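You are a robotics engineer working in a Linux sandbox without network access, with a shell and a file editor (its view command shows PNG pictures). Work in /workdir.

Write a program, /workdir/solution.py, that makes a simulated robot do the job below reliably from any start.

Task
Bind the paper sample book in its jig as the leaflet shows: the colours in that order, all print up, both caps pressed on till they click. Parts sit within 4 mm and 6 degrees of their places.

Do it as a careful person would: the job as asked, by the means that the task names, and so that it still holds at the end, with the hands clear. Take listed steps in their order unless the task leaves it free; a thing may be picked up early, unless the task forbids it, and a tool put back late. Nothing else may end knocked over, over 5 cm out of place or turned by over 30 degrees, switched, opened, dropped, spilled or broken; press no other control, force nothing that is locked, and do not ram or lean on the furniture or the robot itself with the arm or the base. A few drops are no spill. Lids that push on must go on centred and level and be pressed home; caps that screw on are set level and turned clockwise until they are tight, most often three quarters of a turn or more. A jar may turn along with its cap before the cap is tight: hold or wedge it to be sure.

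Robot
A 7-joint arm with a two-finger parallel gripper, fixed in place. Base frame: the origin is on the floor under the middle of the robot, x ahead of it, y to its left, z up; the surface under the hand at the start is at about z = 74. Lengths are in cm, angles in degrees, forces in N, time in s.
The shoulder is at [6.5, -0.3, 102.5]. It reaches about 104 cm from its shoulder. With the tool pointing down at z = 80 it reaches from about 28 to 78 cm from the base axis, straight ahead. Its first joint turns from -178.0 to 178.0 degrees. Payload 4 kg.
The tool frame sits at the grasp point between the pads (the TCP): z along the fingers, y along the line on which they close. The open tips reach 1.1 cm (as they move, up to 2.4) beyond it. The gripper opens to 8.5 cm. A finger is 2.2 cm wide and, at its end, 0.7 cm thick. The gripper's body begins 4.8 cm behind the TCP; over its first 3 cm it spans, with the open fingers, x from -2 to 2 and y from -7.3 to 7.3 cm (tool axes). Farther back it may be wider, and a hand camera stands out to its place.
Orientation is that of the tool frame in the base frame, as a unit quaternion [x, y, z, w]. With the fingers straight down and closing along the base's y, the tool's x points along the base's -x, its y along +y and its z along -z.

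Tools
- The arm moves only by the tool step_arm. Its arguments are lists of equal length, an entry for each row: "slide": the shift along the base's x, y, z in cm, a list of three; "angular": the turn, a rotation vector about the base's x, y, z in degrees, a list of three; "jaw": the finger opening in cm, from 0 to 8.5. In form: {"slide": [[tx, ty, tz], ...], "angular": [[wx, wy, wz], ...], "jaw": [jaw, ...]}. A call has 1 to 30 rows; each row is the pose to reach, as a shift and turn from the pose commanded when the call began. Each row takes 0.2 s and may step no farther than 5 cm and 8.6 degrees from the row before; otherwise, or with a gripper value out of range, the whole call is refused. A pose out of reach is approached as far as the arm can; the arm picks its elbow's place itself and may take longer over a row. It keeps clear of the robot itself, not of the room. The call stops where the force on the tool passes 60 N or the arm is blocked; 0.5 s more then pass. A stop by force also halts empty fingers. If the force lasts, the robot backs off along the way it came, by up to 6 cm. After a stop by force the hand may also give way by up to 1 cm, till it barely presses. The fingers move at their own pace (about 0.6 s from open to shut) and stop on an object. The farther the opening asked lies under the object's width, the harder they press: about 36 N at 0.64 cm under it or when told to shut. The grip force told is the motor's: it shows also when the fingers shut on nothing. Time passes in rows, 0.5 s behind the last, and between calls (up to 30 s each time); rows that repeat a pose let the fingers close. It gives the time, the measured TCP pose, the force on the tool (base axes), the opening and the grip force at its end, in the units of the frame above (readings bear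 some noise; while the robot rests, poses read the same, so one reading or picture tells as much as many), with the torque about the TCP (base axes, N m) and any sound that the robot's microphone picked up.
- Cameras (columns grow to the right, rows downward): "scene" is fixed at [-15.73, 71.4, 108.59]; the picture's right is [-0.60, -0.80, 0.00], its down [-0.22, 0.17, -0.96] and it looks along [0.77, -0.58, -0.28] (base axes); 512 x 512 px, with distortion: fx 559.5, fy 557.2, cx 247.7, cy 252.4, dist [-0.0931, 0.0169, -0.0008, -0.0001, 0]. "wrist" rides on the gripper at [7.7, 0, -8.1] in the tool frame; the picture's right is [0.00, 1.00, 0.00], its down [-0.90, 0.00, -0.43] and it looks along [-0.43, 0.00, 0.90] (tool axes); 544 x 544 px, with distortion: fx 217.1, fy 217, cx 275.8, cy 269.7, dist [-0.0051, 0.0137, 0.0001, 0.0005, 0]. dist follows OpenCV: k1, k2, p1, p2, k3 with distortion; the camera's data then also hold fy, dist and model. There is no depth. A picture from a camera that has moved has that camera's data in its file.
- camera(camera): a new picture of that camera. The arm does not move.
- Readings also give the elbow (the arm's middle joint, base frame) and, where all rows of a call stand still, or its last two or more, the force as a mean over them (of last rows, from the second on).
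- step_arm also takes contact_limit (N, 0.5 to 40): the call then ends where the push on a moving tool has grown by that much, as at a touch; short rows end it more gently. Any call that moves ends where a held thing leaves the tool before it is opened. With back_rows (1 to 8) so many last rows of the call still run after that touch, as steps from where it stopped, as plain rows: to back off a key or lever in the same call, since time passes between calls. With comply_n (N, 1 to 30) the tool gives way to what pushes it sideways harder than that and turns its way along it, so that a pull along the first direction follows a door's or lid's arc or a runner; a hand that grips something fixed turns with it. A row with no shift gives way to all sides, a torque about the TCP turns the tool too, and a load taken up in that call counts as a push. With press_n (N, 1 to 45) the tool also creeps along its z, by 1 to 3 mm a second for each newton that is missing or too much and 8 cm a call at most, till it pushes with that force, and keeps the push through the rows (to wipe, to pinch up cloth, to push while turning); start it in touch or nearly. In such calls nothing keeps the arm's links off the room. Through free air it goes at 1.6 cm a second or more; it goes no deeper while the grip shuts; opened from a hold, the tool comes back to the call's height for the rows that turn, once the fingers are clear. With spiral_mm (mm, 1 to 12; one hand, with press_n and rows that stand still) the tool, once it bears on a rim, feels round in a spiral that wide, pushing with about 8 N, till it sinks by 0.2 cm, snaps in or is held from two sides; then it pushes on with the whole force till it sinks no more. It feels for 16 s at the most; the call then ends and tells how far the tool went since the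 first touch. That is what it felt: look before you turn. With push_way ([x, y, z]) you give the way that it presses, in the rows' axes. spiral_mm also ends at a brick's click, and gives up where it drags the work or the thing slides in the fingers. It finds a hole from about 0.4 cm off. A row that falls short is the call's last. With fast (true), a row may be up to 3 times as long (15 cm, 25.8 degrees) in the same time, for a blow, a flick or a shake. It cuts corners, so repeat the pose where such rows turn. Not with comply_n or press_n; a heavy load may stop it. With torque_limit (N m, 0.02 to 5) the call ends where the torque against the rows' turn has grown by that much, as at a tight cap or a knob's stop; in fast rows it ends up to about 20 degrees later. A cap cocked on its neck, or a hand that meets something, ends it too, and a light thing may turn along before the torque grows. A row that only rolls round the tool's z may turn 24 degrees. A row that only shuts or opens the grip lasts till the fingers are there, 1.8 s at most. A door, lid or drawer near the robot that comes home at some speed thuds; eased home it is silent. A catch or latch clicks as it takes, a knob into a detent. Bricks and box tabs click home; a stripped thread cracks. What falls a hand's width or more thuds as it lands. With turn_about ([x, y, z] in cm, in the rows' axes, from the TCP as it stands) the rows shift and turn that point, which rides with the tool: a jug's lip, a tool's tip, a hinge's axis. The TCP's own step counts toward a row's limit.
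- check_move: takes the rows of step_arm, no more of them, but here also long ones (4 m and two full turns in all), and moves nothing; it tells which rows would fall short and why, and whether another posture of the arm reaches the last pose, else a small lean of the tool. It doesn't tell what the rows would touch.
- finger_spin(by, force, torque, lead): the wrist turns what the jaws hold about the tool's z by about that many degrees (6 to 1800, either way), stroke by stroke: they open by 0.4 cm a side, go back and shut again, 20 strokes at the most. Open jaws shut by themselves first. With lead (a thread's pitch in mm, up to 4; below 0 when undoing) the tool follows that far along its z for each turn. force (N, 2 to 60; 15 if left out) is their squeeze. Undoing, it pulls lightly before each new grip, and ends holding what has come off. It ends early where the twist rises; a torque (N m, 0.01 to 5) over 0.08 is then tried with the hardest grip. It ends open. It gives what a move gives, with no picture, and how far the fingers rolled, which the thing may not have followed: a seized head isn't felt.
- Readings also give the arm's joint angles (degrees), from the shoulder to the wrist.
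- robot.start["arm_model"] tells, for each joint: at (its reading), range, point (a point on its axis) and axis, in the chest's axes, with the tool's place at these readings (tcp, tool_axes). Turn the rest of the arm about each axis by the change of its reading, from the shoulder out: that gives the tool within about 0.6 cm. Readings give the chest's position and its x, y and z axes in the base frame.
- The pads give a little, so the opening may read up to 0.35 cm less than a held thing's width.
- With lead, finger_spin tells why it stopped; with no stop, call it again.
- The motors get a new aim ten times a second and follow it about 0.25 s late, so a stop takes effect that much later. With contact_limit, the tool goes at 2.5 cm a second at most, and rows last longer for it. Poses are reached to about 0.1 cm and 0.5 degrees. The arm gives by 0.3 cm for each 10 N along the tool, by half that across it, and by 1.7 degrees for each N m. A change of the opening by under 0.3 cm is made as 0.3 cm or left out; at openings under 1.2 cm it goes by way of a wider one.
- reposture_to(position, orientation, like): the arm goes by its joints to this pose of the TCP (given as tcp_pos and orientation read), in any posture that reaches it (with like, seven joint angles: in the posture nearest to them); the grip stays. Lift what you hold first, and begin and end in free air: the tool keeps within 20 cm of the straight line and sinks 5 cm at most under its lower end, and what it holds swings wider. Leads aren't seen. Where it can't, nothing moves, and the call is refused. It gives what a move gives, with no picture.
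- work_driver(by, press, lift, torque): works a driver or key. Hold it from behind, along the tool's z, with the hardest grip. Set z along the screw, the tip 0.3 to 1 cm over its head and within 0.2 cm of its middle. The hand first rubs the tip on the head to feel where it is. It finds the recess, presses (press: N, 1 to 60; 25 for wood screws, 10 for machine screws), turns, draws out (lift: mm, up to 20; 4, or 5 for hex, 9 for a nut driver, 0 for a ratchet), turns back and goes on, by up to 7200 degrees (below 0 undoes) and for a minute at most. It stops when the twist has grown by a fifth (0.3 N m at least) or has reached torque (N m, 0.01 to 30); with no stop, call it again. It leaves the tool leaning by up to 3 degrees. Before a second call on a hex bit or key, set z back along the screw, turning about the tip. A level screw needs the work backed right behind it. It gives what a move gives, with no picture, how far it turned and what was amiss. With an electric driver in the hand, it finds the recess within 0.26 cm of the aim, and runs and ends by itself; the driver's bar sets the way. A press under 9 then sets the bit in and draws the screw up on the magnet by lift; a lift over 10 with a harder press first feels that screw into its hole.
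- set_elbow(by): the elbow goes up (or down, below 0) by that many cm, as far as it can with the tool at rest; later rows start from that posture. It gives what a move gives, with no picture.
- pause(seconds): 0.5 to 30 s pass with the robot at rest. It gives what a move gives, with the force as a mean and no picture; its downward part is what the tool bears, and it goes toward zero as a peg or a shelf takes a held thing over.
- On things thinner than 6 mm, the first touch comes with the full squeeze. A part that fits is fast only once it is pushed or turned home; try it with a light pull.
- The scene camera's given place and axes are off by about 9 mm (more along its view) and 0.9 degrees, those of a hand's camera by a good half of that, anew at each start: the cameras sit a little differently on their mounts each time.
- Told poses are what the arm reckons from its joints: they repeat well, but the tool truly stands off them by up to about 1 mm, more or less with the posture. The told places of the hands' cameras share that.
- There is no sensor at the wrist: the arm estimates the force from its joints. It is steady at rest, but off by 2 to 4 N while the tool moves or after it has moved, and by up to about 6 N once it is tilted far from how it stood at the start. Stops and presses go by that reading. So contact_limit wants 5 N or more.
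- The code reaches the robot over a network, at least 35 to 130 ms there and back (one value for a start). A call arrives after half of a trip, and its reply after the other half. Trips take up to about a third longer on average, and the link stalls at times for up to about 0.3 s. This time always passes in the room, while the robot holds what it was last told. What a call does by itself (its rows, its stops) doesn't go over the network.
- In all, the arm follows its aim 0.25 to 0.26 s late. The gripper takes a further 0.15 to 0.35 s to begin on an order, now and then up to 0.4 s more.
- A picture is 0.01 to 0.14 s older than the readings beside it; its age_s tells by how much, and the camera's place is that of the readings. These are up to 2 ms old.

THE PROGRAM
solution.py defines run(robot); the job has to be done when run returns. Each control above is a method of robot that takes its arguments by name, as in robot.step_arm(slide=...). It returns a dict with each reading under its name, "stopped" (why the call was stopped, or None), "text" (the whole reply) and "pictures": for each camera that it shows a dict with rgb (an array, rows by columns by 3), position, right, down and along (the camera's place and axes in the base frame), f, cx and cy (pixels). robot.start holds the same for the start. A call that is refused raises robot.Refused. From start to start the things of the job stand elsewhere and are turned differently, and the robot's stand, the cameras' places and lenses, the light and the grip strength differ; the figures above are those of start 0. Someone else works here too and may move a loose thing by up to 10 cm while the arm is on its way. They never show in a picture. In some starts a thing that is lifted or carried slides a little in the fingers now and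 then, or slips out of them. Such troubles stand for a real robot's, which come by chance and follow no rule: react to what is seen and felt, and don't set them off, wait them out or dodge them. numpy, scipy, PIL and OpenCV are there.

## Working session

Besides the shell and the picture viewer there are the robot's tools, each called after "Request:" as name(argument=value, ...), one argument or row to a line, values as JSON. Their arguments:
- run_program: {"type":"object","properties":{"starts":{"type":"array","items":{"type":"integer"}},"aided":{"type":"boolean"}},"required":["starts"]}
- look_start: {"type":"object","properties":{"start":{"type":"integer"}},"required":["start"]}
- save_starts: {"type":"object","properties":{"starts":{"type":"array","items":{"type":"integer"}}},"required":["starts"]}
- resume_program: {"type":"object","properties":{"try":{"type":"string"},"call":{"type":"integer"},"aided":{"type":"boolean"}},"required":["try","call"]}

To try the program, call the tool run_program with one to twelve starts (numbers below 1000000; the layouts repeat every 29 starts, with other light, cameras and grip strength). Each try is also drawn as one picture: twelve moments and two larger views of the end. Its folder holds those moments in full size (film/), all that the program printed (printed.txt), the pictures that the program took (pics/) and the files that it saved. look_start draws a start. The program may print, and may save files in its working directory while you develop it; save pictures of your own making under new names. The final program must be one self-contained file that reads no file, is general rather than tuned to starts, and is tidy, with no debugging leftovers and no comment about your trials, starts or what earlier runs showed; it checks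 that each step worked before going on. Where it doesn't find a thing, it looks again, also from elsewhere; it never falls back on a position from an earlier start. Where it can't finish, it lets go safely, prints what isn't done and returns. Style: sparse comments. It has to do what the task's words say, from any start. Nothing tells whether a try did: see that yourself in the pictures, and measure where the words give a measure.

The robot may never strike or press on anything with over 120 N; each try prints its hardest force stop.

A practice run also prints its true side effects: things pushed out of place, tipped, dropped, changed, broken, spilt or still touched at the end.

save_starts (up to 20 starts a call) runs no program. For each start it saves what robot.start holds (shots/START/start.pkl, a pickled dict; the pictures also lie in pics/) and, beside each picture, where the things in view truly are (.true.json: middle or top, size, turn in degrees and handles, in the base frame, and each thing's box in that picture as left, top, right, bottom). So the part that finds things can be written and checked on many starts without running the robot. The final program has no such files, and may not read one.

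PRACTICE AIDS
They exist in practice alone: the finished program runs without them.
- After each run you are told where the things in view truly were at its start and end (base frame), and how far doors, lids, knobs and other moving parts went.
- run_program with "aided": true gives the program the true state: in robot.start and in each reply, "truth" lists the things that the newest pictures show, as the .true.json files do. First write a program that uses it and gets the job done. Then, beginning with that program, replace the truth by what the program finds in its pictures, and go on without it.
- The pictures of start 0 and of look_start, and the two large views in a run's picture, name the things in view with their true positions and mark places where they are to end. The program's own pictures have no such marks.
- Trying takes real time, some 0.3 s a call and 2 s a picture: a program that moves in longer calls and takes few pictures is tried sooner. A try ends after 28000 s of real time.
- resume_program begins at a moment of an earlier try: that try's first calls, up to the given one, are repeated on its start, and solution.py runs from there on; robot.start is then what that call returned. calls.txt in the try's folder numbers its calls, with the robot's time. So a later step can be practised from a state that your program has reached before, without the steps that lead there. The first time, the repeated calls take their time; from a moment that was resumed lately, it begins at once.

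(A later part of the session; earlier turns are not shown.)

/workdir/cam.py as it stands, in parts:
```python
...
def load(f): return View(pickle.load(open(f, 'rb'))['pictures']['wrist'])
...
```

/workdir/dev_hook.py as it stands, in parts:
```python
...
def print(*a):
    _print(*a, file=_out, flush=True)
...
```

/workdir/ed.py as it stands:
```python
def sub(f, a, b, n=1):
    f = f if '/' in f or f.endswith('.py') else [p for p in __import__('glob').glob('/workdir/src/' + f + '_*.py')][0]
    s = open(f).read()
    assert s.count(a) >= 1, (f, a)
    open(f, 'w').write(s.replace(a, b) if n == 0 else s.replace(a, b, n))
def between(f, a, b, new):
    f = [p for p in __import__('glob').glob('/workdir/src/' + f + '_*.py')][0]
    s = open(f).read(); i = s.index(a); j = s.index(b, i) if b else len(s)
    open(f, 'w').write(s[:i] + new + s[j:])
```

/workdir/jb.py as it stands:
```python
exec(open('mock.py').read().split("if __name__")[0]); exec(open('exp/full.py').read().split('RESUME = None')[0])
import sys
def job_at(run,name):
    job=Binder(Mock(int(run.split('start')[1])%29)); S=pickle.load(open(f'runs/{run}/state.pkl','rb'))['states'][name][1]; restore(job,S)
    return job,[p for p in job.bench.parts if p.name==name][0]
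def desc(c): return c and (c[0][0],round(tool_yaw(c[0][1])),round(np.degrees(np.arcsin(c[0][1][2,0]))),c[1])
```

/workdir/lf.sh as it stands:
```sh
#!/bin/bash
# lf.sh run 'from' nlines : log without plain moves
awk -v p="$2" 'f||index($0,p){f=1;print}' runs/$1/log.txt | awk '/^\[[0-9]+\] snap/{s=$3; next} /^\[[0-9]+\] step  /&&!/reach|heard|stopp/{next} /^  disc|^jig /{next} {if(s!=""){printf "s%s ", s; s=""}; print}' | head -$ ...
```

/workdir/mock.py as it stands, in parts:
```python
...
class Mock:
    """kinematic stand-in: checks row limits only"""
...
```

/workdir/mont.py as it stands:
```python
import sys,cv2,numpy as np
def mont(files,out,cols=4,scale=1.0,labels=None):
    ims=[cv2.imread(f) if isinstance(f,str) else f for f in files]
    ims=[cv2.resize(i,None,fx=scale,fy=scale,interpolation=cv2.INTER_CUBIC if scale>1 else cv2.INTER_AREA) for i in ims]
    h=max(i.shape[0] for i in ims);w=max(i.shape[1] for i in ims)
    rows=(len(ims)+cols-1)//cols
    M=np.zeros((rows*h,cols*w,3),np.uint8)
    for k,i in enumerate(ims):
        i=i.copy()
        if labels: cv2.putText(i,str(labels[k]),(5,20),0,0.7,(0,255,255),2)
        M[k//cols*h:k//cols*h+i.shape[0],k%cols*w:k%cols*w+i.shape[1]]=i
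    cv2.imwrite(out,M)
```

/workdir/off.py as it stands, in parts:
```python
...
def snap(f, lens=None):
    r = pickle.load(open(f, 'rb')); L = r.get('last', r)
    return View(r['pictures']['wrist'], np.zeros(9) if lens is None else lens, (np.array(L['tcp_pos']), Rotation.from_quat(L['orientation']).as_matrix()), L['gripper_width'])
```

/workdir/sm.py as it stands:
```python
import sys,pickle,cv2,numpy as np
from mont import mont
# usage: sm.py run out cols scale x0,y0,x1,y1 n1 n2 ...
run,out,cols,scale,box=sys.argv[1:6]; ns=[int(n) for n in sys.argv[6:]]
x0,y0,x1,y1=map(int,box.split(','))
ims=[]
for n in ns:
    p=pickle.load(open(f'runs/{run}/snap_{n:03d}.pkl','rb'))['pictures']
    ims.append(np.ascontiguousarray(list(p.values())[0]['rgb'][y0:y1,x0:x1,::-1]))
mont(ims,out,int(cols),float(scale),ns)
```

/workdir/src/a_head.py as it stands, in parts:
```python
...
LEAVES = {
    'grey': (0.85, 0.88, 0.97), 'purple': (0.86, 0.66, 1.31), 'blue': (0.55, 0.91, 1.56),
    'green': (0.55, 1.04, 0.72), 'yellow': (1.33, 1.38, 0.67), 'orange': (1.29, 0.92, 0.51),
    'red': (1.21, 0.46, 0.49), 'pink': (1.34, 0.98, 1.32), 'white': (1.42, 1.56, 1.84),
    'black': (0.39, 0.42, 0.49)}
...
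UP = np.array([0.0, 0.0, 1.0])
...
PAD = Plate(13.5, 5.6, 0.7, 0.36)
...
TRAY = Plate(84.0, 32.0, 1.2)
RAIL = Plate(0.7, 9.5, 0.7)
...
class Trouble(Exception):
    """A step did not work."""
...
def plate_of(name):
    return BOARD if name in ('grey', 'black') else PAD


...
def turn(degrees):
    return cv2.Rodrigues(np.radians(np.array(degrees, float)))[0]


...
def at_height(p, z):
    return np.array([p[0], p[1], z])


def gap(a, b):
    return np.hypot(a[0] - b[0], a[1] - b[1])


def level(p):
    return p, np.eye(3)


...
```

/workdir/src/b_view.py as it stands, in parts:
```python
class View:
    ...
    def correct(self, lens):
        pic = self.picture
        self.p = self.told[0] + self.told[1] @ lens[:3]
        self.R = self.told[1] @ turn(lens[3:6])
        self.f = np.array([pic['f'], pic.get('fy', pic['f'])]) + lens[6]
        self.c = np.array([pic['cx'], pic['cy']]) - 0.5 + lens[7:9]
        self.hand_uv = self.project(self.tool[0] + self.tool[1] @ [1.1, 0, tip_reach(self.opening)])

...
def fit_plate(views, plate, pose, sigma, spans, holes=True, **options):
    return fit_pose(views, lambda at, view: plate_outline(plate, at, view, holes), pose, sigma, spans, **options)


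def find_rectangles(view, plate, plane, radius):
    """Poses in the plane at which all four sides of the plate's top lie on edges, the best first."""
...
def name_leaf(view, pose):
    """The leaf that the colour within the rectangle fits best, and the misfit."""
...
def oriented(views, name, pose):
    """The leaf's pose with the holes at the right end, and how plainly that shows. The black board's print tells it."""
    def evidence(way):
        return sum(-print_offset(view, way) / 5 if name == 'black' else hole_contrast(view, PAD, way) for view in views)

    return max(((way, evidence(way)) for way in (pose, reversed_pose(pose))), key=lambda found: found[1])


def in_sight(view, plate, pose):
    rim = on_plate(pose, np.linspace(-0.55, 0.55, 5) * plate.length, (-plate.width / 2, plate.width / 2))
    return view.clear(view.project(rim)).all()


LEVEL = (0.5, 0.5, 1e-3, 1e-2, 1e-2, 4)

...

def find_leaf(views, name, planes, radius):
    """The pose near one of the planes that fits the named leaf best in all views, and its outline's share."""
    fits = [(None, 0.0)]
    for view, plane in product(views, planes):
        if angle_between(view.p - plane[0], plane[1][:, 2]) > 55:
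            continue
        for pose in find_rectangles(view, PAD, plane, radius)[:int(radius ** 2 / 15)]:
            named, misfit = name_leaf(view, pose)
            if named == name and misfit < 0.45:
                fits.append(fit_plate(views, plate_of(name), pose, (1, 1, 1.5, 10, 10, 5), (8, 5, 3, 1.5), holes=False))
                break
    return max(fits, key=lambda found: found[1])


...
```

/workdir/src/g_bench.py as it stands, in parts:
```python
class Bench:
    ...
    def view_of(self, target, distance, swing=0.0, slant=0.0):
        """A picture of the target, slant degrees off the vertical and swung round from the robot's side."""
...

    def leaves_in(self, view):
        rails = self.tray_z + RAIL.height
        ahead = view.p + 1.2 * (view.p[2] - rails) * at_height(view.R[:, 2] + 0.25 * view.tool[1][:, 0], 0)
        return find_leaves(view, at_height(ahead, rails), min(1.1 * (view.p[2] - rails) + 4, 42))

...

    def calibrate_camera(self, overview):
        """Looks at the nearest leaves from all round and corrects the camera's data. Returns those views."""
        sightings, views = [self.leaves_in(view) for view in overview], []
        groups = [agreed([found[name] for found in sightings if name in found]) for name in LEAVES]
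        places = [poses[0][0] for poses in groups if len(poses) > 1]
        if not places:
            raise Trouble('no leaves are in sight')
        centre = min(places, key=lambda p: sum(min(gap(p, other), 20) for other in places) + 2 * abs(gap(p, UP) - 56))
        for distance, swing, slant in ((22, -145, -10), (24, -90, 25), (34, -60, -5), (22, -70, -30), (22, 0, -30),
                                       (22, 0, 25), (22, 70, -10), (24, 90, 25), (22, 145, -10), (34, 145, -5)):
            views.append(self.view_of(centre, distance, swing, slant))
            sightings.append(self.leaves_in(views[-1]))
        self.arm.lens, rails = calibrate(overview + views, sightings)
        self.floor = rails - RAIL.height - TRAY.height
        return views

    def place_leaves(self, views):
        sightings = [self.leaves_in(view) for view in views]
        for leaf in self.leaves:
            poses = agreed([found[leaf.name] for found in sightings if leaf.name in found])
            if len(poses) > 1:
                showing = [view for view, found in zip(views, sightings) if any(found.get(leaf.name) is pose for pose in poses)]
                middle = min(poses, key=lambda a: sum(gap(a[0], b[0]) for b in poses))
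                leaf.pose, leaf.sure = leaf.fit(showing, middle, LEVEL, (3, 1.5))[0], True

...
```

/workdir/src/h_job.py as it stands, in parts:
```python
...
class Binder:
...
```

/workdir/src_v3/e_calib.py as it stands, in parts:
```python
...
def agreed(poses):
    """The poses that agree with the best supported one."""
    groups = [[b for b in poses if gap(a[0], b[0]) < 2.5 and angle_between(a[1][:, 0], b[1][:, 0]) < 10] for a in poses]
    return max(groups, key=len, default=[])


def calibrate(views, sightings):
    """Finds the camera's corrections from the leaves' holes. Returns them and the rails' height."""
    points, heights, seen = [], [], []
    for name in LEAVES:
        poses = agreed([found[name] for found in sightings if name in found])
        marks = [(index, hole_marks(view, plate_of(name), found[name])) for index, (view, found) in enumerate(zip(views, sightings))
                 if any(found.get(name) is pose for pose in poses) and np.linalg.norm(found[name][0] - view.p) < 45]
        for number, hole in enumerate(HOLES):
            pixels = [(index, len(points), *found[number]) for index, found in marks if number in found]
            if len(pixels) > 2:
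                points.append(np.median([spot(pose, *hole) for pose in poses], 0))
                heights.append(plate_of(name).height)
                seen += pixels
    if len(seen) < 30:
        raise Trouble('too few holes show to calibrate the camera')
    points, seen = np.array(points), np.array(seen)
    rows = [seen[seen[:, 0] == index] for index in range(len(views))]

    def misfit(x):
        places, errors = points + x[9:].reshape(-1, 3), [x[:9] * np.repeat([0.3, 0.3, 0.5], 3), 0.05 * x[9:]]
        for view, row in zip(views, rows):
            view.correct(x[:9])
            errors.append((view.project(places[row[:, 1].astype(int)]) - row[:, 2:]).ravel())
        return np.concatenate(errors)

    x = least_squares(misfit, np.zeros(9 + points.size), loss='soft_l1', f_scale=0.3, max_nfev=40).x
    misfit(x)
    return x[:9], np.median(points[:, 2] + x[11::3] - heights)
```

View /workdir/v/a.png

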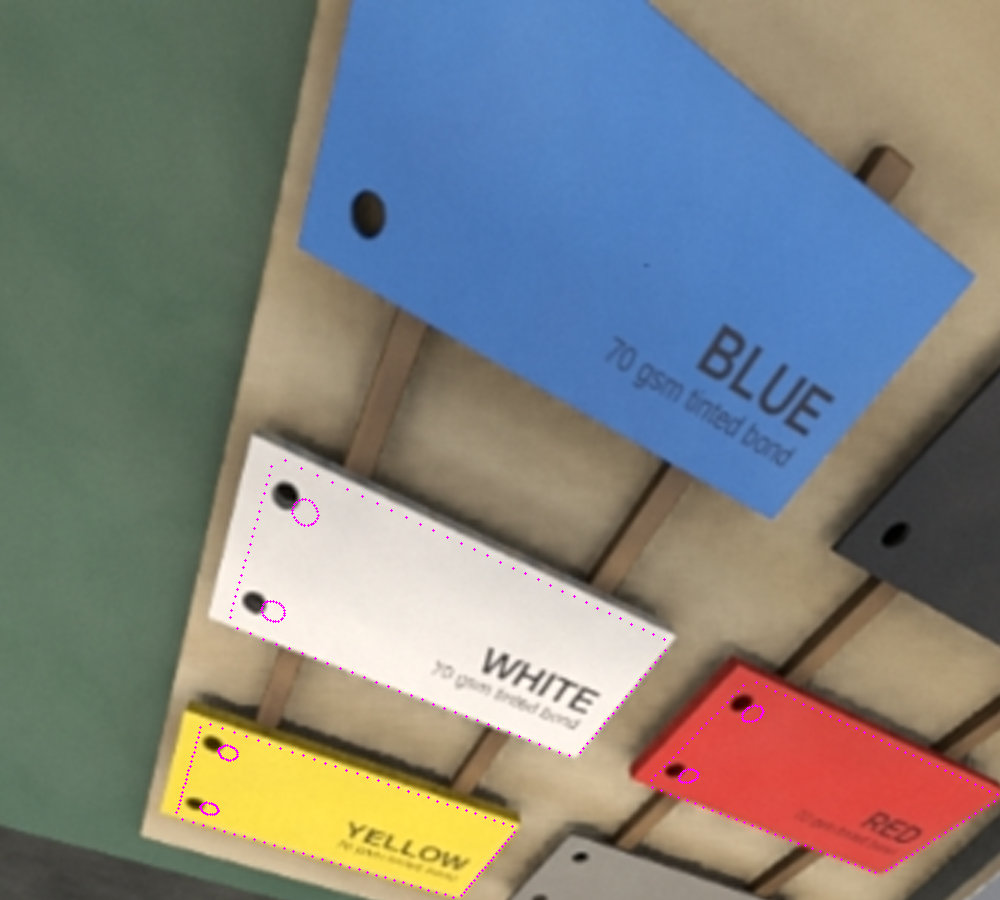

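```bash
cd /workdir && python3 - <<'E'
from ed import *
between('b','LEVEL = (0.5','def find_leaf(views','''LEVEL, ROUGH = (0.5, 0.5, 1e-3, 1e-2, 1e-2, 4), (1.5, 1.5, 1.5, 1.5, 1.5, 4)


def find_leaves(view, centre, radius, rough=False):
    """Maps the names of the leaves that lie flat around centre (at their undersides) to poses.

    With rough, their height is left open, as the camera's data may be off.
    """
    found, (sigma, spans) = {}, (ROUGH, (10, 6, 4, 2)) if rough else (LEVEL, (4, 2))
    for pose in find_rectangles(view, PAD, level(centre + 0.6 * UP), radius):
        name, misfit = name_leaf(view, pose)
        if name in found or misfit > 0.33 or not in_sight(view, PAD, pose):
            continue
        plate = plate_of(name)
        pose = at_height(pose[0], centre[2] + plate.height), pose[1]
        pose, share = fit_plate([view], plate, pose, sigma, spans, holes=False)
        pose, evidence = oriented([view], name, pose)
        if share > 0.45 and evidence > 0.12:
            found[name] = fit_plate([view], plate, pose, sigma, (2, 1.5))[0]
    return found


''')
sub('g','''    def leaves_in(self, view):''','''    def leaves_in(self, view, rough=False):''')
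sub('g','''min(1.1 * (view.p[2] - rails) + 4, 42))''','''min(1.1 * (view.p[2] - rails) + 4, 42), rough)''')
between('g','    def calibrate_camera','    def place_leaves','''    def calibrate_camera(self, overview):
        """Looks at the nearest leaves from all round and corrects the camera's data. Returns those views."""
        sightings = [self.leaves_in(view, rough=True) for view in overview]
        groups = [agreed([found[name] for found in sightings if name in found]) for name in LEAVES]
        places = [poses[0][0] for poses in groups if len(poses) > 1]
        if not places:
            raise Trouble('no leaves are in sight')
        centre = min(places, key=lambda p: sum(min(gap(p, other), 20) for other in places) + 2 * abs(gap(p, UP) - 56))
        centre = at_height(centre, self.tray_z + RAIL.height + PAD.height)
        views = [self.view_of(centre, *aim) for aim in ((22, -145, -10), (24, -90, 25), (34, -60, -5), (22, -70, -30), (22, 0, -30),
                                                        (22, 0, 25), (22, 70, -10), (24, 90, 25), (22, 145, -10), (34, 145, -5))]
        for rough in (True, True, False):
            self.arm.lens, rails = calibrate(overview + views, [self.leaves_in(view, rough) for view in overview + views])
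        self.floor = rails - RAIL.height - TRAY.height
        return views

''')
sub('e',"""    if len(seen) < 30:
        raise""","""    print('calibrating on', len(seen))
    if len(seen) < 12:
        raise""")
E
cat > t27.py <<'E'
exec(open('jb.py').read())
from multiprocessing import Pool
cv2.setNumThreads(1)
_p=print
def one(a):
    global print
    run,dz,seed=a
    job=Binder(Mock(int(run.split('start')[1])%29)); b=job.bench
    known=pickle.load(open(f'runs/{run}/state.pkl','rb'))['lens']
    rng=np.random.default_rng(seed); d=np.r_[rng.normal(0,0.5,2),dz]; w=rng.normal(0,0.6,3)
    views=[]
    for k in range(1,16):
        v=snap(f'runs/{run}/snap_{k:03d}.pkl')
        if dz is not None and seed:
            p=v.told[0]+v.told[1]@known[:3]; R=v.told[1]@turn(known[3:6])
            R=R@turn(w).T; v.told=(p-R@d,R); v.correct(np.zeros(9))
        views.append(v)
    it=iter(views[5:]); b.view_of=lambda *a: next(it)
    out=[]; print=lambda *a: out.append(a[-1]); t0=time.time()
    try: b.calibrate_camera(views[:5])
    except Trouble as t: return f'{run} {dz} FAIL {t} {out}'
    err=job.arm.lens[:6]-(np.r_[d,w] if seed else known[:6])
    return f'{run} {dz} {out} err {err} floor {b.floor:.2f} {time.time()-t0:.0f}s'
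if __name__=='__main__':
    runs=sys.argv[1:]
    jobs=[(r,0,0) for r in runs]+[(r,dz,i+1+10*j) for j,r in enumerate(runs) if r[-2:] not in('20','22') for i,dz in enumerate((2.3,-2.3))]
    with Pool(min(8,os.cpu_count())) as P:
        for s in P.imap(one,jobs): _p(s,flush=True)
E
nproc; OMP_NUM_THREADS=1 timeout 560 python3 t27.py 024_start20 024_start22 024_start21 024_start13 023_start7 023_start8 021_start28 021_start12
```

```text
2
024_start20 0 [84, 84, 88] err [ 0.05  0.16  1.37  0.08  0.25 -0.57] floor 73.99 15s
024_start22 0 [75, 91, 102] err [-0.2   0.15 -1.24  0.38 -0.04  0.21] floor 73.99 14s
024_start21 0 [87, 85, 86] err [-0.    0.   -0.01  0.01  0.01 -0.  ] floor 73.91 13s
024_start13 0 [69, 72, 78] err [-0.01 -0.05  0.04 -0.17  0.03 -0.08] floor 73.98 13s
023_start7 0 [93, 95, 102] err [-0.   -0.   -0.   -0.01  0.01  0.  ] floor 74.01 13s
023_start8 0 [92, 86, 90] err [ 0. -0.  0.  0. -0. -0.] floor 73.94 13s
021_start28 0 [82, 84, 92] err [-0.01 -0.    0.02 -0.    0.01 -0.  ] floor 73.97 14s
021_start12 0 [82, 78, 84] err [ 0.01 -0.02  0.01 -0.04 -0.02 -0.01] floor 73.96 13s
024_start21 2.3 [52, 85, 86] err [-0.    0.   -0.01  0.02  0.01 -0.  ] floor 73.91 14s
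024_start21 -2.3 [47, 84, 86] err [-0.    0.   -0.01  0.01  0.01 -0.01] floor 73.91 14s
024_start13 2.3 [57, 72, 77] err [-0.01 -0.05  0.04 -0.17  0.03 -0.08] floor 73.97 14s
024_start13 -2.3 [41, 72, 77] err [-0.01 -0.06  0.05 -0.17  0.03 -0.08] floor 73.97 13s
023_start7 2.3 [86, 97, 102] err [-0.01  0.01 -0.06  0.06  0.01  0.02] floor 74.02 14s
023_start7 -2.3 [50, 93, 102] err [-0.   -0.   -0.   -0.    0.    0.01] floor 74.01 13s
023_start8 2.3 [82, 88, 88] err [ 0.    0.   -0.    0.   -0.   -0.01] floor 73.95 15s
023_start8 -2.3 [48, 88, 88] err [ 0.    0.   -0.    0.   -0.   -0.01] floor 73.95 15s
021_start28 2.3 [60, 83, 92] err [-0.01 -0.    0.01  0.    0.01  0.  ] floor 73.97 16s
021_start28 -2.3 [57, 84, 92] err [-0.01 -0.    0.02  0.    0.01  0.  ] floor 73.97 15s
021_start12 2.3 [75, 78, 84] err [ 0.01 -0.02  0.01 -0.04 -0.02 -0.01] floor 73.96 16s
021_start12 -2.3 [52, 78, 84] err [ 0.01 -0.02  0.02 -0.04 -0.01 -0.01] floor 73.96 15s
```

```bash
cd /workdir && ./lf.sh 024_start19 '=== begin first post' 110 200
```

```text
=== begin first post 58
s27 post shares [0.   0.73 0.44 0.41 0.38 0.39 0.36 0.26 0.33 0.34 0.35 0.32 0.27 0.76 0.46 0.47 0.47 0.46 0.4 ] [55.98 -0.49 75.1 ] [0. 0. 1.]
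s28 confirm first post [55.95 -0.54 75.11] [-0.03 -0.04  0.  ] [ 0.12 -0.05 -0.  ] 0.85
s29 confirm first post [55.95 -0.52 75.1 ] [ 0.    0.01 -0.  ] [ 0.    0.08 -0.  ] 0.76
[76] {cl: 8} 122.7 [55.96, -0.6, 82.19] yaw -0.3 tilt 0.1 F [-0.2, 2.2, -2.0] w 2.55 0.2 q-35,54  
first post: it slipped out of the fingers
s32 socket 0 0.29 [-0.02 -0.03 -0.  ] False False
socket 1 0.27 [ 0.02  0.   -0.  ] True False
=== begin first post 92
s33 [100] repo  169.9 [34.09, 38.97, 108.01] yaw 54.3 tilt -0.1 F [-0.2, -1.0, -1.5] w 8.51 0.1 q0,86  
s35 post shares [0.   0.75 0.68 0.41 0.52 0.45 0.47 0.47] [39.51 19.61 76.65] [-0.01 -0.01  1.  ]
s36 confirm first post [39.5  19.69 76.65] [-0.01  0.08  0.  ] [-0.32 -0.16 -0.  ] 0.87
s37 confirm first post [39.46 19.69 76.65] [-0.03 -0.01  0.  ] [0.09 0.   0.  ] 0.85
[112] {cl: 8} 186.9 [39.38, 19.6, 83.8] yaw 30.3 tilt 0.2 F [-0.9, -1.9, -0.8] w 2.55 0.0 q2,37  
s38   searched 0.75 0.79
held first post [-0.38 -0.1   7.14] [-0.47 -0.1  -0.02] [-0.18 -4.61  0.02] 0.75
[120] {cl: 6} 199.1 [35.44, 21.35, 83.81] yaw 2.8 tilt 4.2 F [-0.4, 1.5, -2.3] w 0.59 31.2 q2,29 STOP 11 
felt [ 0.03 -0.01 -0.58]
s39 held first post [-0.01 -0.1   6.58] [0.33 0.01 0.02] [-0.27  3.61 -0.04] 0.82
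[127] {cl: 6} 206.8 [37.0, 20.06, 83.67] yaw 2.9 tilt 0.5 F [-1.6, -1.0, -2.8] w 0.59 31.5 q0,35 STOP 6 
insert [0. 0. 0.] -0.15416480481965777
[133] {cl: 6} 213.8 [37.07, 20.02, 83.75] yaw 2.9 tilt 0.5 F [-0.8, 1.1, -1.9] w 0.59 31.4 q0,35 STOP 6 
insert [0.09 0.   0.  ] -0.07416480481965948
[139] {cl: 6} 220.7 [37.0, 20.15, 83.76] yaw 3.4 tilt 0.7 F [-0.8, -1.1, -2.2] w 0.59 31.3 q0,34 STOP 5 
insert [0.05 0.08 0.  ] -0.06416480481965436
[145] {cl: 6} 228.4 [37.0, 20.07, 83.18] yaw 2.9 tilt 0.5 F [-0.1, -0.4, -1.8] w 0.59 31.9 q0,34 STOP 9 
insert [-0.04  0.08  0.  ] -0.6441648048196527
s40 confirm first post [37.08 20.17 76.64] [ 0.03  0.02 -0.  ] [ 0.02 -0.02 -0.  ] 0.77
=== done first post
=== begin second post 148
s43 post shares [0.   0.83 0.35 0.38 0.38 0.31 0.37] [51.74  3.77 75.13] [-0. -0.  1.]
s44 confirm second post [51.72  3.79 75.13] [-0.03  0.02  0.  ] [ 0.16 -0.03  0.  ] 0.83
s45 confirm second post [51.7   3.79 75.13] [-0.01  0.   -0.  ] [-0.09 -0.02 -0.  ] 0.77
[165] {cl: 8} 255.6 [51.75, 3.86, 82.24] yaw 4.7 tilt 0.0 F [-0.4, 1.2, -1.8] w 2.55 0.1 q21,44  
second post: it slipped out of the fingers
s48 socket 0 0.99 [ 0.05 -0.01 -0.  ] True True
socket 1 0.15 [0.01 0.01 0.  ] False False
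=== begin second post 181
s51 post shares [0.   0.8  0.93 0.35 0.43 0.42 0.43 0.45] [37.17 24.84 77.25] [0. 0. 1.]
s52 confirm second post [37.19 24.82 77.25] [ 0.02 -0.03  0.  ] [ 0.16 -0.   -0.  ] 0.92
s53 confirm second post [37.2  24.8  77.25] [ 0.01 -0.02 -0.  ] [-0.15 -0.05  0.  ] 0.94
[199] {cl: 8} 310.5 [37.18, 24.8, 84.45] yaw 38.5 tilt 0.1 F [0.2, -1.0, -1.9] w 2.63 0.2 q12,40  
s54 held second post [-0.14 -0.1   7.21] [-0.14 -0.1  -0.  ] [-0.03 -1.28 -0.  ] 0.86
[207] {cl: 6} 322.4 [37.83, 23.92, 84.45] yaw 4.4 tilt 1.0 F [0.2, 0.0, -1.0] w 0.59 31.2 q8,38 STOP 9 
felt [ 0.02 -0.02 -0.  ]
s55 held second post [-0.21 -0.1   7.2 ] [-0.07  0.01 -0.  ] [-0.24 -0.66 -0.  ] 0.88
[214] {cl: 6} 330.7 [39.19, 22.6, 83.86] yaw 4.4 tilt 2.3 F [-1.8, -0.1, -1.4] w 0.59 31.2 q9,36 STOP 10 
insert [0. 0. 0.] -0.5912697674269225
s56 confirm second post [39.43 22.66 76.64] [ 0.14 -0.03 -0.  ] [-0.2  -0.07  0.  ] 0.77
=== done second post
=== begin grey 217
s59 leaf share grey 0.74 [66.72 10.04 75.63] [-0.83 -0.05  0.56]
s60 confirm grey [67.06 10.15 76.02] [0.34 0.   0.32] [ 0.74 -0.11 -0.9 ] 0.25
grey: the grey is not where it was
[230] repo  372.1 [53.45, 7.08, 108.0] yaw 8.8 tilt 0.2 F [0.6, -0.1, -2.6] w 6.51 0.0 q0,85  
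s63 socket 0 1.0 [ 0.07 -0.03 -0.  ] True True
socket 1 0.98 [ 0.   -0.03  0.  ] True True
=== begin grey 239
s66 leaf share grey 0.55 [49.07  7.25 75.53] [-0.03 -0.11  0.99]
s80 leaf share grey 0.72 [58.77 55.96 76.92] [-0.76 -0.38  0.53]
grey: there is no way to grip the grey
s81 [283] repo  486.4 [38.34, 35.48, 108.05] yaw 47.8 tilt -0.0 F [1.5, 1.4, -3.9] w 8.51 0.0 q-1,86  
s83 socket 0 0.78 [-0.01 -0.02  0.  ] True True
socket 1 0.67 [-0.    0.02  0.  ] True True
=== begin grey 288
s86 leaf share grey 0.66 [66.62 64.69 85.54] [-0.83  0.46  0.31]
grey: there is no way to grip the grey
s89 socket 0 0.9 [ 0.03 -0.01 -0.  ] True True
socket 1 0.98 [-0.01 -0.02 -0.  ] True True
=== begin grey 306
s90 [313] repo  557.5 [38.84, 35.07, 108.06] yaw 46.8 tilt 0.2 F [-1.3, 0.6, -0.6] w 8.51 0.0 q0,85  
s92 leaf share grey 0.69 [78.63 44.59 75.12] [-0.88 -0.43  0.18]
grey: there is no way to grip the grey
s95 socket 0 0.99 [0.03 0.   0.  ] True True
socket 1 0.98 [-0.01 -0.01 -0.  ] True True
=== begin grey 330
s96 [337] repo  611.9 [43.72, 29.73, 108.02] yaw 38.3 tilt -0.2 F [0.7, 2.0, -0.4] w 8.51 0.1 q-1,86  
s98 leaf share grey 0.47 [98.74 49.02 69.11] [-0.07 -0.92  0.38]
s112 leaf share grey 0.52 [93.38 49.03 77.72] [-0.02 -0.08  1.  ]
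s113 [377] repo  693.8 [49.74, 19.79, 108.05] yaw 24.5 tilt 0.3 F [-0.1, 0.0, -3.4] w 8.51 0.0 q-2,85  
s115 leaf share grey 0.58 [77.26 32.34 72.46] [-0.77 -0.42  0.49]
grey: there is no way to grip the grey
s116 [390] repo  740.8 [38.32, 35.51, 108.05] yaw 47.5 tilt 0.1 F [-0.8, 0.2, -2.6] w 8.51 0.0 q0,86  
s118 socket 0 1.0 [ 0.01  0.03 -0.  ] True True
socket 1 0.66 [0.02 0.04 0.  ] True True
=== begin grey 395
s121 leaf share grey 0.68 [68.71 40.69 76.71] [-0.62 -0.38  0.68]
grey: there is no way to grip the grey
s124 socket 0 0.99 [0.04 0.   0.  ] True True
socket 1 0.99 [-0.01 -0.01  0.  ] True True
=== begin grey 415
s127 leaf share grey 0.56 [82.11 52.56 85.84] [-0.14 -0.17  0.98]
grey: there is no way to grip the grey
s130 socket 0 1.0 [ 0.06  0.01 -0.  ] True True
socket 1 0.99 [-0.   -0.01 -0.  ] True True
=== begin grey 433
s131 [440] repo  866.7 [45.53, 27.29, 107.96] yaw 34.6 tilt 0.2 F [0.2, 1.7, -3.8] w 8.51 0.1 q0,85  
s133 leaf share grey 0.58 [77.82 55.51 75.99] [ 0.04 -0.17  0.99]
grey: there is no way to grip the grey
FAILED there is no way to grip the grey
lens [-0.01 -0.34 -0.22  0.23 -0.46  0.13  0.12 -0.17 -0.25] floor 73.91483987923723
```

```bash
cd /workdir && python3 sm.py 024_start19 v/a.png 3 0.7 0,0,544,544 1 2 3 8 11 15 && cat > t28.py <<'E'
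exec(open('jb.py').read())
run=sys.argv[1]; want=sys.argv[2]
S=pickle.load(open(f'runs/{run}/state.pkl','rb'))
job=Binder(Mock(int(run.split('start')[1])%29)); b=job.bench; b.floor=S['floor']
for k in range(1,int(sys.argv[3])+1):
    v=snap(f'runs/{run}/snap_{k:03d}.pkl',S['lens'])
    T={t['name'].split()[0]:t for t in pickle.load(open(f'runs/{run}/snap_{k:03d}.pkl','rb'))['truth']}
    f=b.leaves_in(v)
    extra=''
    if want in T:
        c=np.array(T[want]['centre']); pl=plate_of(want); pose=(c+pl.height/2*UP,turn([0,0,135]))
        rects=find_rectangles(v,PAD,level(at_height(c,b.tray_z+1.3)),15)
        near=[i for i,r in enumerate(rects) if gap(r[0],c)<1.5]
        extra=(in_sight(v,PAD,pose),name_leaf(v,pose),near,round(fit_plate([v],pl,pose,LEVEL,(4,2),holes=False)[1],2),round(oriented([v],want,pose)[1],2))
    print(k,want in f,list(f),extra)
E
python3 t28.py 024_start19 grey 21
```

```text
1 False ['white', 'black', 'blue', 'yellow'] (np.False_, ('grey', np.float64(0.06457423560528305)), [], np.float64(0.87), np.float32(0.38))
2 False ['black', 'white', 'red', 'orange', 'blue', 'green'] (np.False_, ('grey', np.float64(0.059750371021066055)), [], np.float64(0.96), np.float32(0.38))
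3 False ['pink', 'orange', 'purple', 'black', 'green', 'blue'] (np.False_, (None, inf), [], np.float64(0.24), 0.0)
4 False ['orange', 'pink', 'purple', 'green'] (np.False_, (None, inf), [], np.float64(0.0), 0.0)
5 False ['orange', 'purple', 'green', 'pink'] (np.False_, (None, inf), [], np.float64(0.0), 0.0)
6 False ['orange', 'purple', 'green'] (np.False_, (None, inf), [], np.float64(0.0), 0.0)
7 False ['pink', 'orange', 'purple'] (np.False_, (None, inf), [], np.float64(0.0), 0.0)
8 False ['pink', 'orange', 'green', 'red'] (np.False_, ('grey', np.float64(0.06787476501253062)), [6], np.float64(0.87), np.float32(0.2))
9 False ['green', 'orange'] (np.False_, (None, inf), [], np.float64(0.0), 0.0)
10 False ['orange'] (np.False_, (None, inf), [], np.float64(0.97), 0.0)
11 False ['orange', 'green', 'purple'] (np.False_, (None, inf), [], np.float64(0.0), 0.0)
12 False ['orange', 'purple'] (np.False_, (None, inf), [], np.float64(0.0), 0.0)
13 False ['pink', 'orange', 'green'] (np.False_, (None, inf), [], np.float64(0.87), np.float32(0.0))
14 False ['orange', 'green'] (np.False_, (None, inf), [], np.float64(0.0), 0.0)
15 False ['pink', 'orange', 'green', 'purple'] (np.False_, (None, inf), [], np.float64(0.0), 0.0)
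16 False ['pink'] (np.False_, (None, inf), [], np.float64(0.0), 0.0)
17 False ['purple'] (np.False_, (None, inf), [], np.float64(0.0), 0.0)
18 False ['pink'] (np.False_, (None, inf), [], np.float64(0.0), 0.0)
19 False ['purple'] (np.False_, (None, inf), [], np.float64(0.0), 0.0)
20 True ['grey'] (np.False_, (None, inf), [], np.float64(0.0), 0.0)
21 False [] (np.False_, (None, inf), [], np.float64(0.0), 0.0)
```

View /workdir/v/a.png

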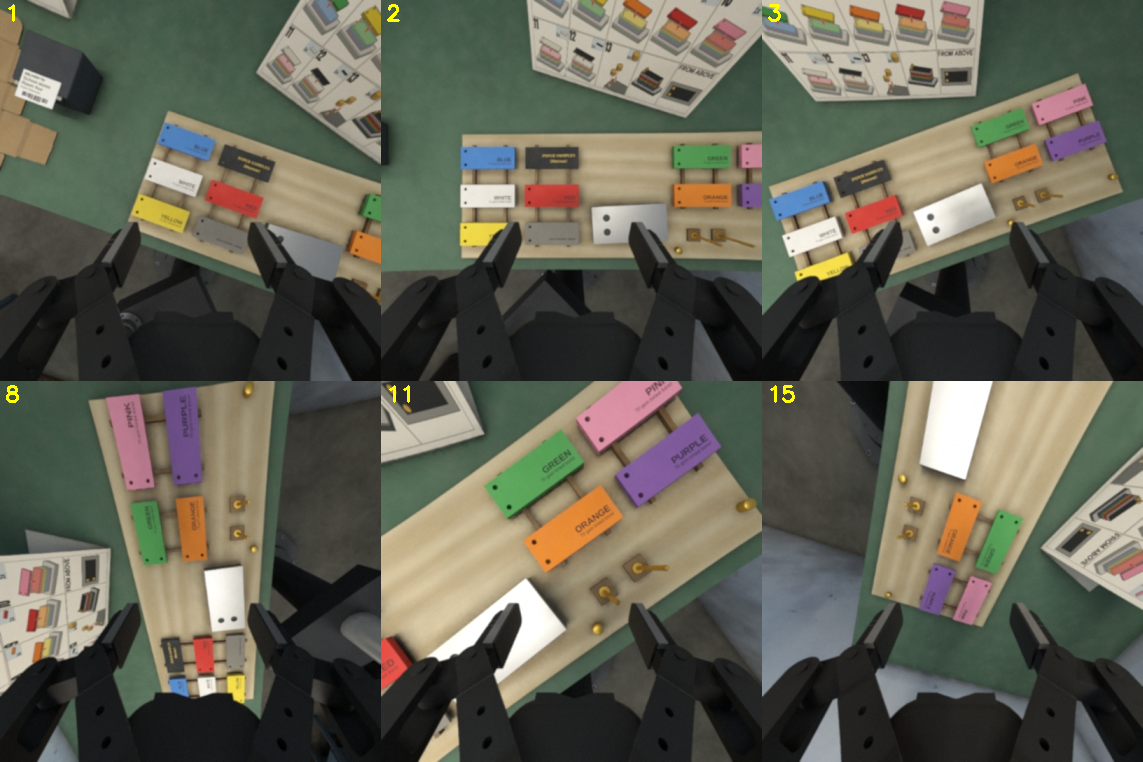

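```bash
cd /workdir && python3 t28.py 024_start19 red 3; python3 t28.py 024_start19 white 3; python3 sm.py 024_start19 v/a.png 3 0.6 0,0,544,544 20 57 59
```

```text
1 False ['white', 'black', 'blue', 'yellow'] (np.False_, ('red', np.float64(0.0613509122999959)), [1], np.float64(1.0), np.float32(0.33))
2 True ['black', 'white', 'red', 'orange', 'blue', 'green'] (np.True_, ('red', np.float64(0.08303787978347887)), [1], np.float64(1.0), np.float32(0.42))
3 False ['pink', 'orange', 'purple', 'black', 'green', 'blue'] (np.False_, ('red', np.float64(0.06162978400199639)), [1], np.float64(1.0), np.float32(0.44))
1 True ['white', 'black', 'blue', 'yellow'] (np.True_, ('white', np.float64(0.06630138013469701)), [0], np.float64(1.0), np.float32(0.46))
2 True ['black', 'white', 'red', 'orange', 'blue', 'green'] (np.True_, ('white', np.float64(0.049099453116103704)), [0], np.float64(1.0), np.float32(0.44))
3 False ['pink', 'orange', 'purple', 'black', 'green', 'blue'] (np.False_, ('white', np.float64(0.05237135985105344)), [1], np.float64(1.0), 0.0)
```

View /workdir/v/a.png

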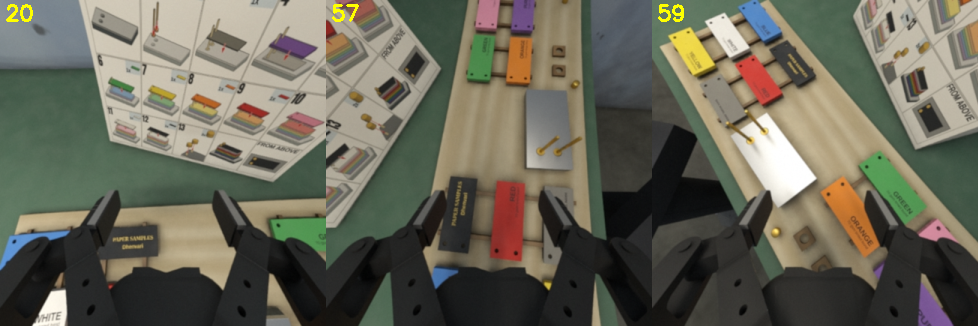

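```bash
cd /workdir && ./lf.sh 024_start21 'red: it slipped' 12 200; ./lf.sh 024_start10 'second post: it slipped' 60 200; cat tr.py
```

```text
red: it slipped out of the fingers
s110 hang red [0.54 0.45 0.5  0.51 0.49 0.44 0.43 0.49 0.5  0.38 0.47] [-0.01  0.03 -0.33] [ 0.03 -0.53 -0.48]
=== begin red 480
s113 leaf share red 1.0 [52.84 30.3  76.83] [0.01 0.4  0.92]
s114 contrast red 0.16342668 0.16746496
red: there is no way to grip the red
s117 hang red [0.66 0.45 0.5  0.5  0.52 0.43 0.49 0.49 0.5  0.35 0.48] [-0.05  0.04 -0.56] [ 1.39 -0.75 -0.58]
=== begin red 497
s120 leaf share red 0.99 [52.87 30.29 76.84] [0.01 0.41 0.91]
s121 contrast red 0.12695047 0.16746496
red: there is no way to grip the red
s124 hang red [0.67 0.48 0.5  0.44 0.51 0.36 0.47 0.45 0.5  0.36 0.49] [-0.03  0.04 -0.62] [ 1.48 -1.36 -0.69]
second post: it slipped out of the fingers
s34 socket 0 0.37 [ 0.01  0.   -0.  ] False False
socket 1 0.29 [ 0.   -0.02 -0.  ] False False
=== begin first post 116
s37 post shares [0.   0.43 0.5  0.79 0.74 0.73 0.43 0.44] [38.2  25.18 78.35] [-0.84 -0.05 -0.54]
s38 confirm first post [38.21 25.15 78.34] [ 0.   -0.03 -0.01] [ 0.04  0.05 -0.06] 0.9
s39 confirm first post [38.18 25.14 78.38] [-0.03 -0.01  0.03] [ 0.29  0.07 -0.46] 0.95
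[135] {cl: 8} 200.6 [34.82, 25.02, 78.12] yaw 2.7 tilt 0.0 F [-0.9, -0.1, 2.3] w 2.64 0.1 q-3,26  
first post: there is no place to set the first post down
[140]  209.4 [34.83, 24.99, 96.63] yaw 2.7 tilt -0.2 F [0.3, -0.3, -0.3] w 0.0 24.3 q-1,60 INJECTED: the held thing left the tool ['heard: thud, thud, thud']
s42 socket 0 0.25 [ 0.01 -0.04  0.  ] False False
socket 1 0.32 [ 0.04 -0.01  0.  ] False False
=== begin first post 150
s45 post shares [0.   0.41 0.56 0.54 0.53 0.48 0.48 0.32 0.42 0.49 0.5  0.43 0.3  0.5  0.49 0.34 0.41 0.45 0.94 0.94] [46.58 23.99 78.2 ] [ 0.99  0.12 -0.06]
s46 confirm first post [46.58 24.06 78.23] [-0.01  0.06  0.02] [ 0.   -0.03  0.01] 0.9
s47 confirm first post [46.58 24.04 78.26] [-0.   -0.02  0.03] [ 0.01 -0.06  0.1 ] 0.96
[169] {cl: 8} 254.2 [50.11, 24.56, 80.16] yaw 7.2 tilt -29.8 F [0.2, -0.3, 0.8] w 2.57 0.1 q0,90  
s48 held first post [-2.12 -0.04  3.47] [ 0.02 -0.04  0.03] [0.   0.51 0.01] 1.0
[177] {cl: 6} 267.6 [36.83, 25.38, 80.85] yaw -24.5 tilt 64.1 F [-2.6, -1.8, 1.9] w 0.59 29.0 q48,36 STOP 8 
felt [0.03 0.04 0.08]
s49 held first post [-2.22 -0.02  3.48] [-0.02  0.02 -0.03] [-0.04 -0.56 -0.08] 0.96
[184] {cl: 6} 274.9 [38.81, 25.56, 80.27] yaw -24.6 tilt 63.6 F [-2.0, -2.0, 1.0] w 0.59 28.8 q49,33 STOP 9 
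insert [0. 0. 0.] -0.5828258346711834
s50 confirm first post [40.69 24.75 76.74] [-0.1   0.06  0.  ] [0.02 0.08 0.  ] 0.93
=== done first post
=== begin second post 187
s53 post shares [0.   0.5  0.55 0.6  0.54 0.52 0.55 0.35 0.33 0.4  0.5  0.53 0.49] [36.64 24.78 76.11] [-0.7   0.69 -0.16]
s54 confirm second post [36.63 24.76 76.11] [-0.01 -0.01  0.01] [ 0.03 -0.01 -0.16] 0.45
second post: the second post is not where it was
[205] repo  317.7 [39.75, 34.21, 108.0] yaw 45.3 tilt 0.0 F [-0.7, 0.2, 1.2] w 1.82 0.1 q0,86  
s57 socket 0 0.94 [-0.03 -0.02  0.  ] True True
socket 1 0.42 [ 0.01 -0.02 -0.  ] False False
=== begin second post 214
s60 post shares [0.   0.38 0.35 0.45 0.48 0.38 0.47] [36.97 24.66 75.85] [-0.14  0.99 -0.05]
s66 post shares [0.   0.47 0.54 0.5  0.47 0.4  0.35] [50.55 11.25 75.77] [ 0.67  0.68 -0.31]
second post: there is no way to grip the second post
s69 socket 0 0.98 [-0.04 -0.02 -0.  ] True True
socket 1 0.32 [-0.01 -0.02  0.  ] False False
=== begin second post 258
s72 post shares [0.   0.54 0.48 0.47 0.47 0.3  0.29] [50.8  11.31 75.28] [-0.01 -0.01  1.  ]
s73 confirm second post [50.88 11.48 75.29] [0.08 0.17 0.  ] [-0.15  0.02 -0.  ] 0.54
s74 confirm second post [50.94 11.52 75.29] [ 0.06  0.04 -0.  ] [0.12 0.09 0.  ] 0.48
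second post: the second post is not where it was
s77 socket 0 0.97 [-0.04  0.01 -0.  ] True True
socket 1 0.41 [-0. -0.  0.] False False
=== begin second post 284
s80 post shares [0.   0.47 0.46 0.46 0.47 0.39 0.37] [50.53 10.8  76.61] [ 0.63  0.73 -0.27]
s86 post shares [0.   0.43 0.48 0.45 0.39 0.37 0.35] [68.77 -5.02 75.84] [-0.56  0.51 -0.65]
s89 post shares [0.   0.27 0.46 0.5  0.41 0.44 0.5  0.37 0.47 0.5  0.56 0.61 0.39] [39.86 21.46 77.32] [0.99 0.14 0.01]
second post: there is no way to grip the second post
s92 socket 0 0.97 [-0.02 -0.01 -0.  ] True True
socket 1 0.37 [ 0.04  0.   -0.  ] False False
=== begin second post 339
s95 post shares [0.   0.35 0.44 0.57 0.39 0.39 0.33 0.41 0.52 0.45 0.43 0.53 0.54 0.42 0.23 0.36 0.35 0.39 0.37] [39.56 21.41 77.32] [0.99 0.14 0.01]
second post: there is no way to grip the second post
s98 socket 0 0.97 [-0.03  0.01 -0.  ] True True
socket 1 0.34 [ 0.02 -0.03 -0.  ] False False
=== begin second post 361
s101 post shares [0.   0.34 0.49 0.48 0.43 0.33 0.34 0.37 0.43 0.32 0.49 0.47 0.46 0.47 0.28 0.35 0.34 0.43 0.46] [40.04 21.09 76.16] [0.99 0.15 0.04]
s107 post shares [0.   0.52 0.48 0.44 0.48 0.37 0.37] [50.8  11.29 75.27] [-0.  0.  1.]
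# tr.py run pattern n... : true poses at snaps
import pickle,sys
run,pat=sys.argv[1:3]
for n in sys.argv[3:]:
    T=pickle.load(open(f'runs/{run}/snap_{int(n):03d}.pkl','rb'))['truth'] or []
    print(n,[(t['centre'],t.get('yaw'),t.get('size')) for t in T if pat in t['name']])
```

```bash
cd /workdir && awk '/=== begin first post 5/,/=== begin first post 116/' runs/024_start10/log.txt | grep -vE '^\[[0-9]+\] step  .*q-?[0-9]+,-?[0-9]+  $' | cut -c1-220 | tail -22; python3 tr.py 024_start10 'binding post' 31 32 34 37 42; python3 sm.py 024_start10 v/a.png 3 0.6 0,0,544,544 33 36 44; python3 sm.py 024_start21 v/b.png 3 0.6 0,0,544,544 111 112 113; python3 -c "
import cv2,numpy as np
cv2.imwrite('v/a.png',np.vstack([cv2.imread('v/a.png'),cv2.imread('v/b.png')]))"
```

```text
31 [([35.1, 25.0, 76.3], -9.0, [1.6, 1.6, 7.6]), ([59.5, 10.0, 79.0], -45.0, [1.6, 1.6, 7.6])]
32 [([35.1, 25.0, 76.3], -9.0, [1.6, 1.6, 7.6]), ([50.3, 24.4, 78.0], -90.0, [1.6, 1.6, 7.6])]
34 [([35.1, 25.0, 76.3], -9.0, [1.6, 1.6, 7.6]), ([50.3, 24.4, 78.0], -90.0, [1.6, 1.6, 7.6])]
37 [([35.1, 25.0, 76.3], -9.0, [1.6, 1.6, 7.6]), ([50.3, 24.4, 78.0], -90.0, [1.6, 1.6, 7.6])]
42 [([-36.5, 29.5, 0.6], 160.0, [1.6, 1.6, 7.6]), ([50.3, 24.4, 78.0], -90.0, [1.6, 1.6, 7.6])]
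```

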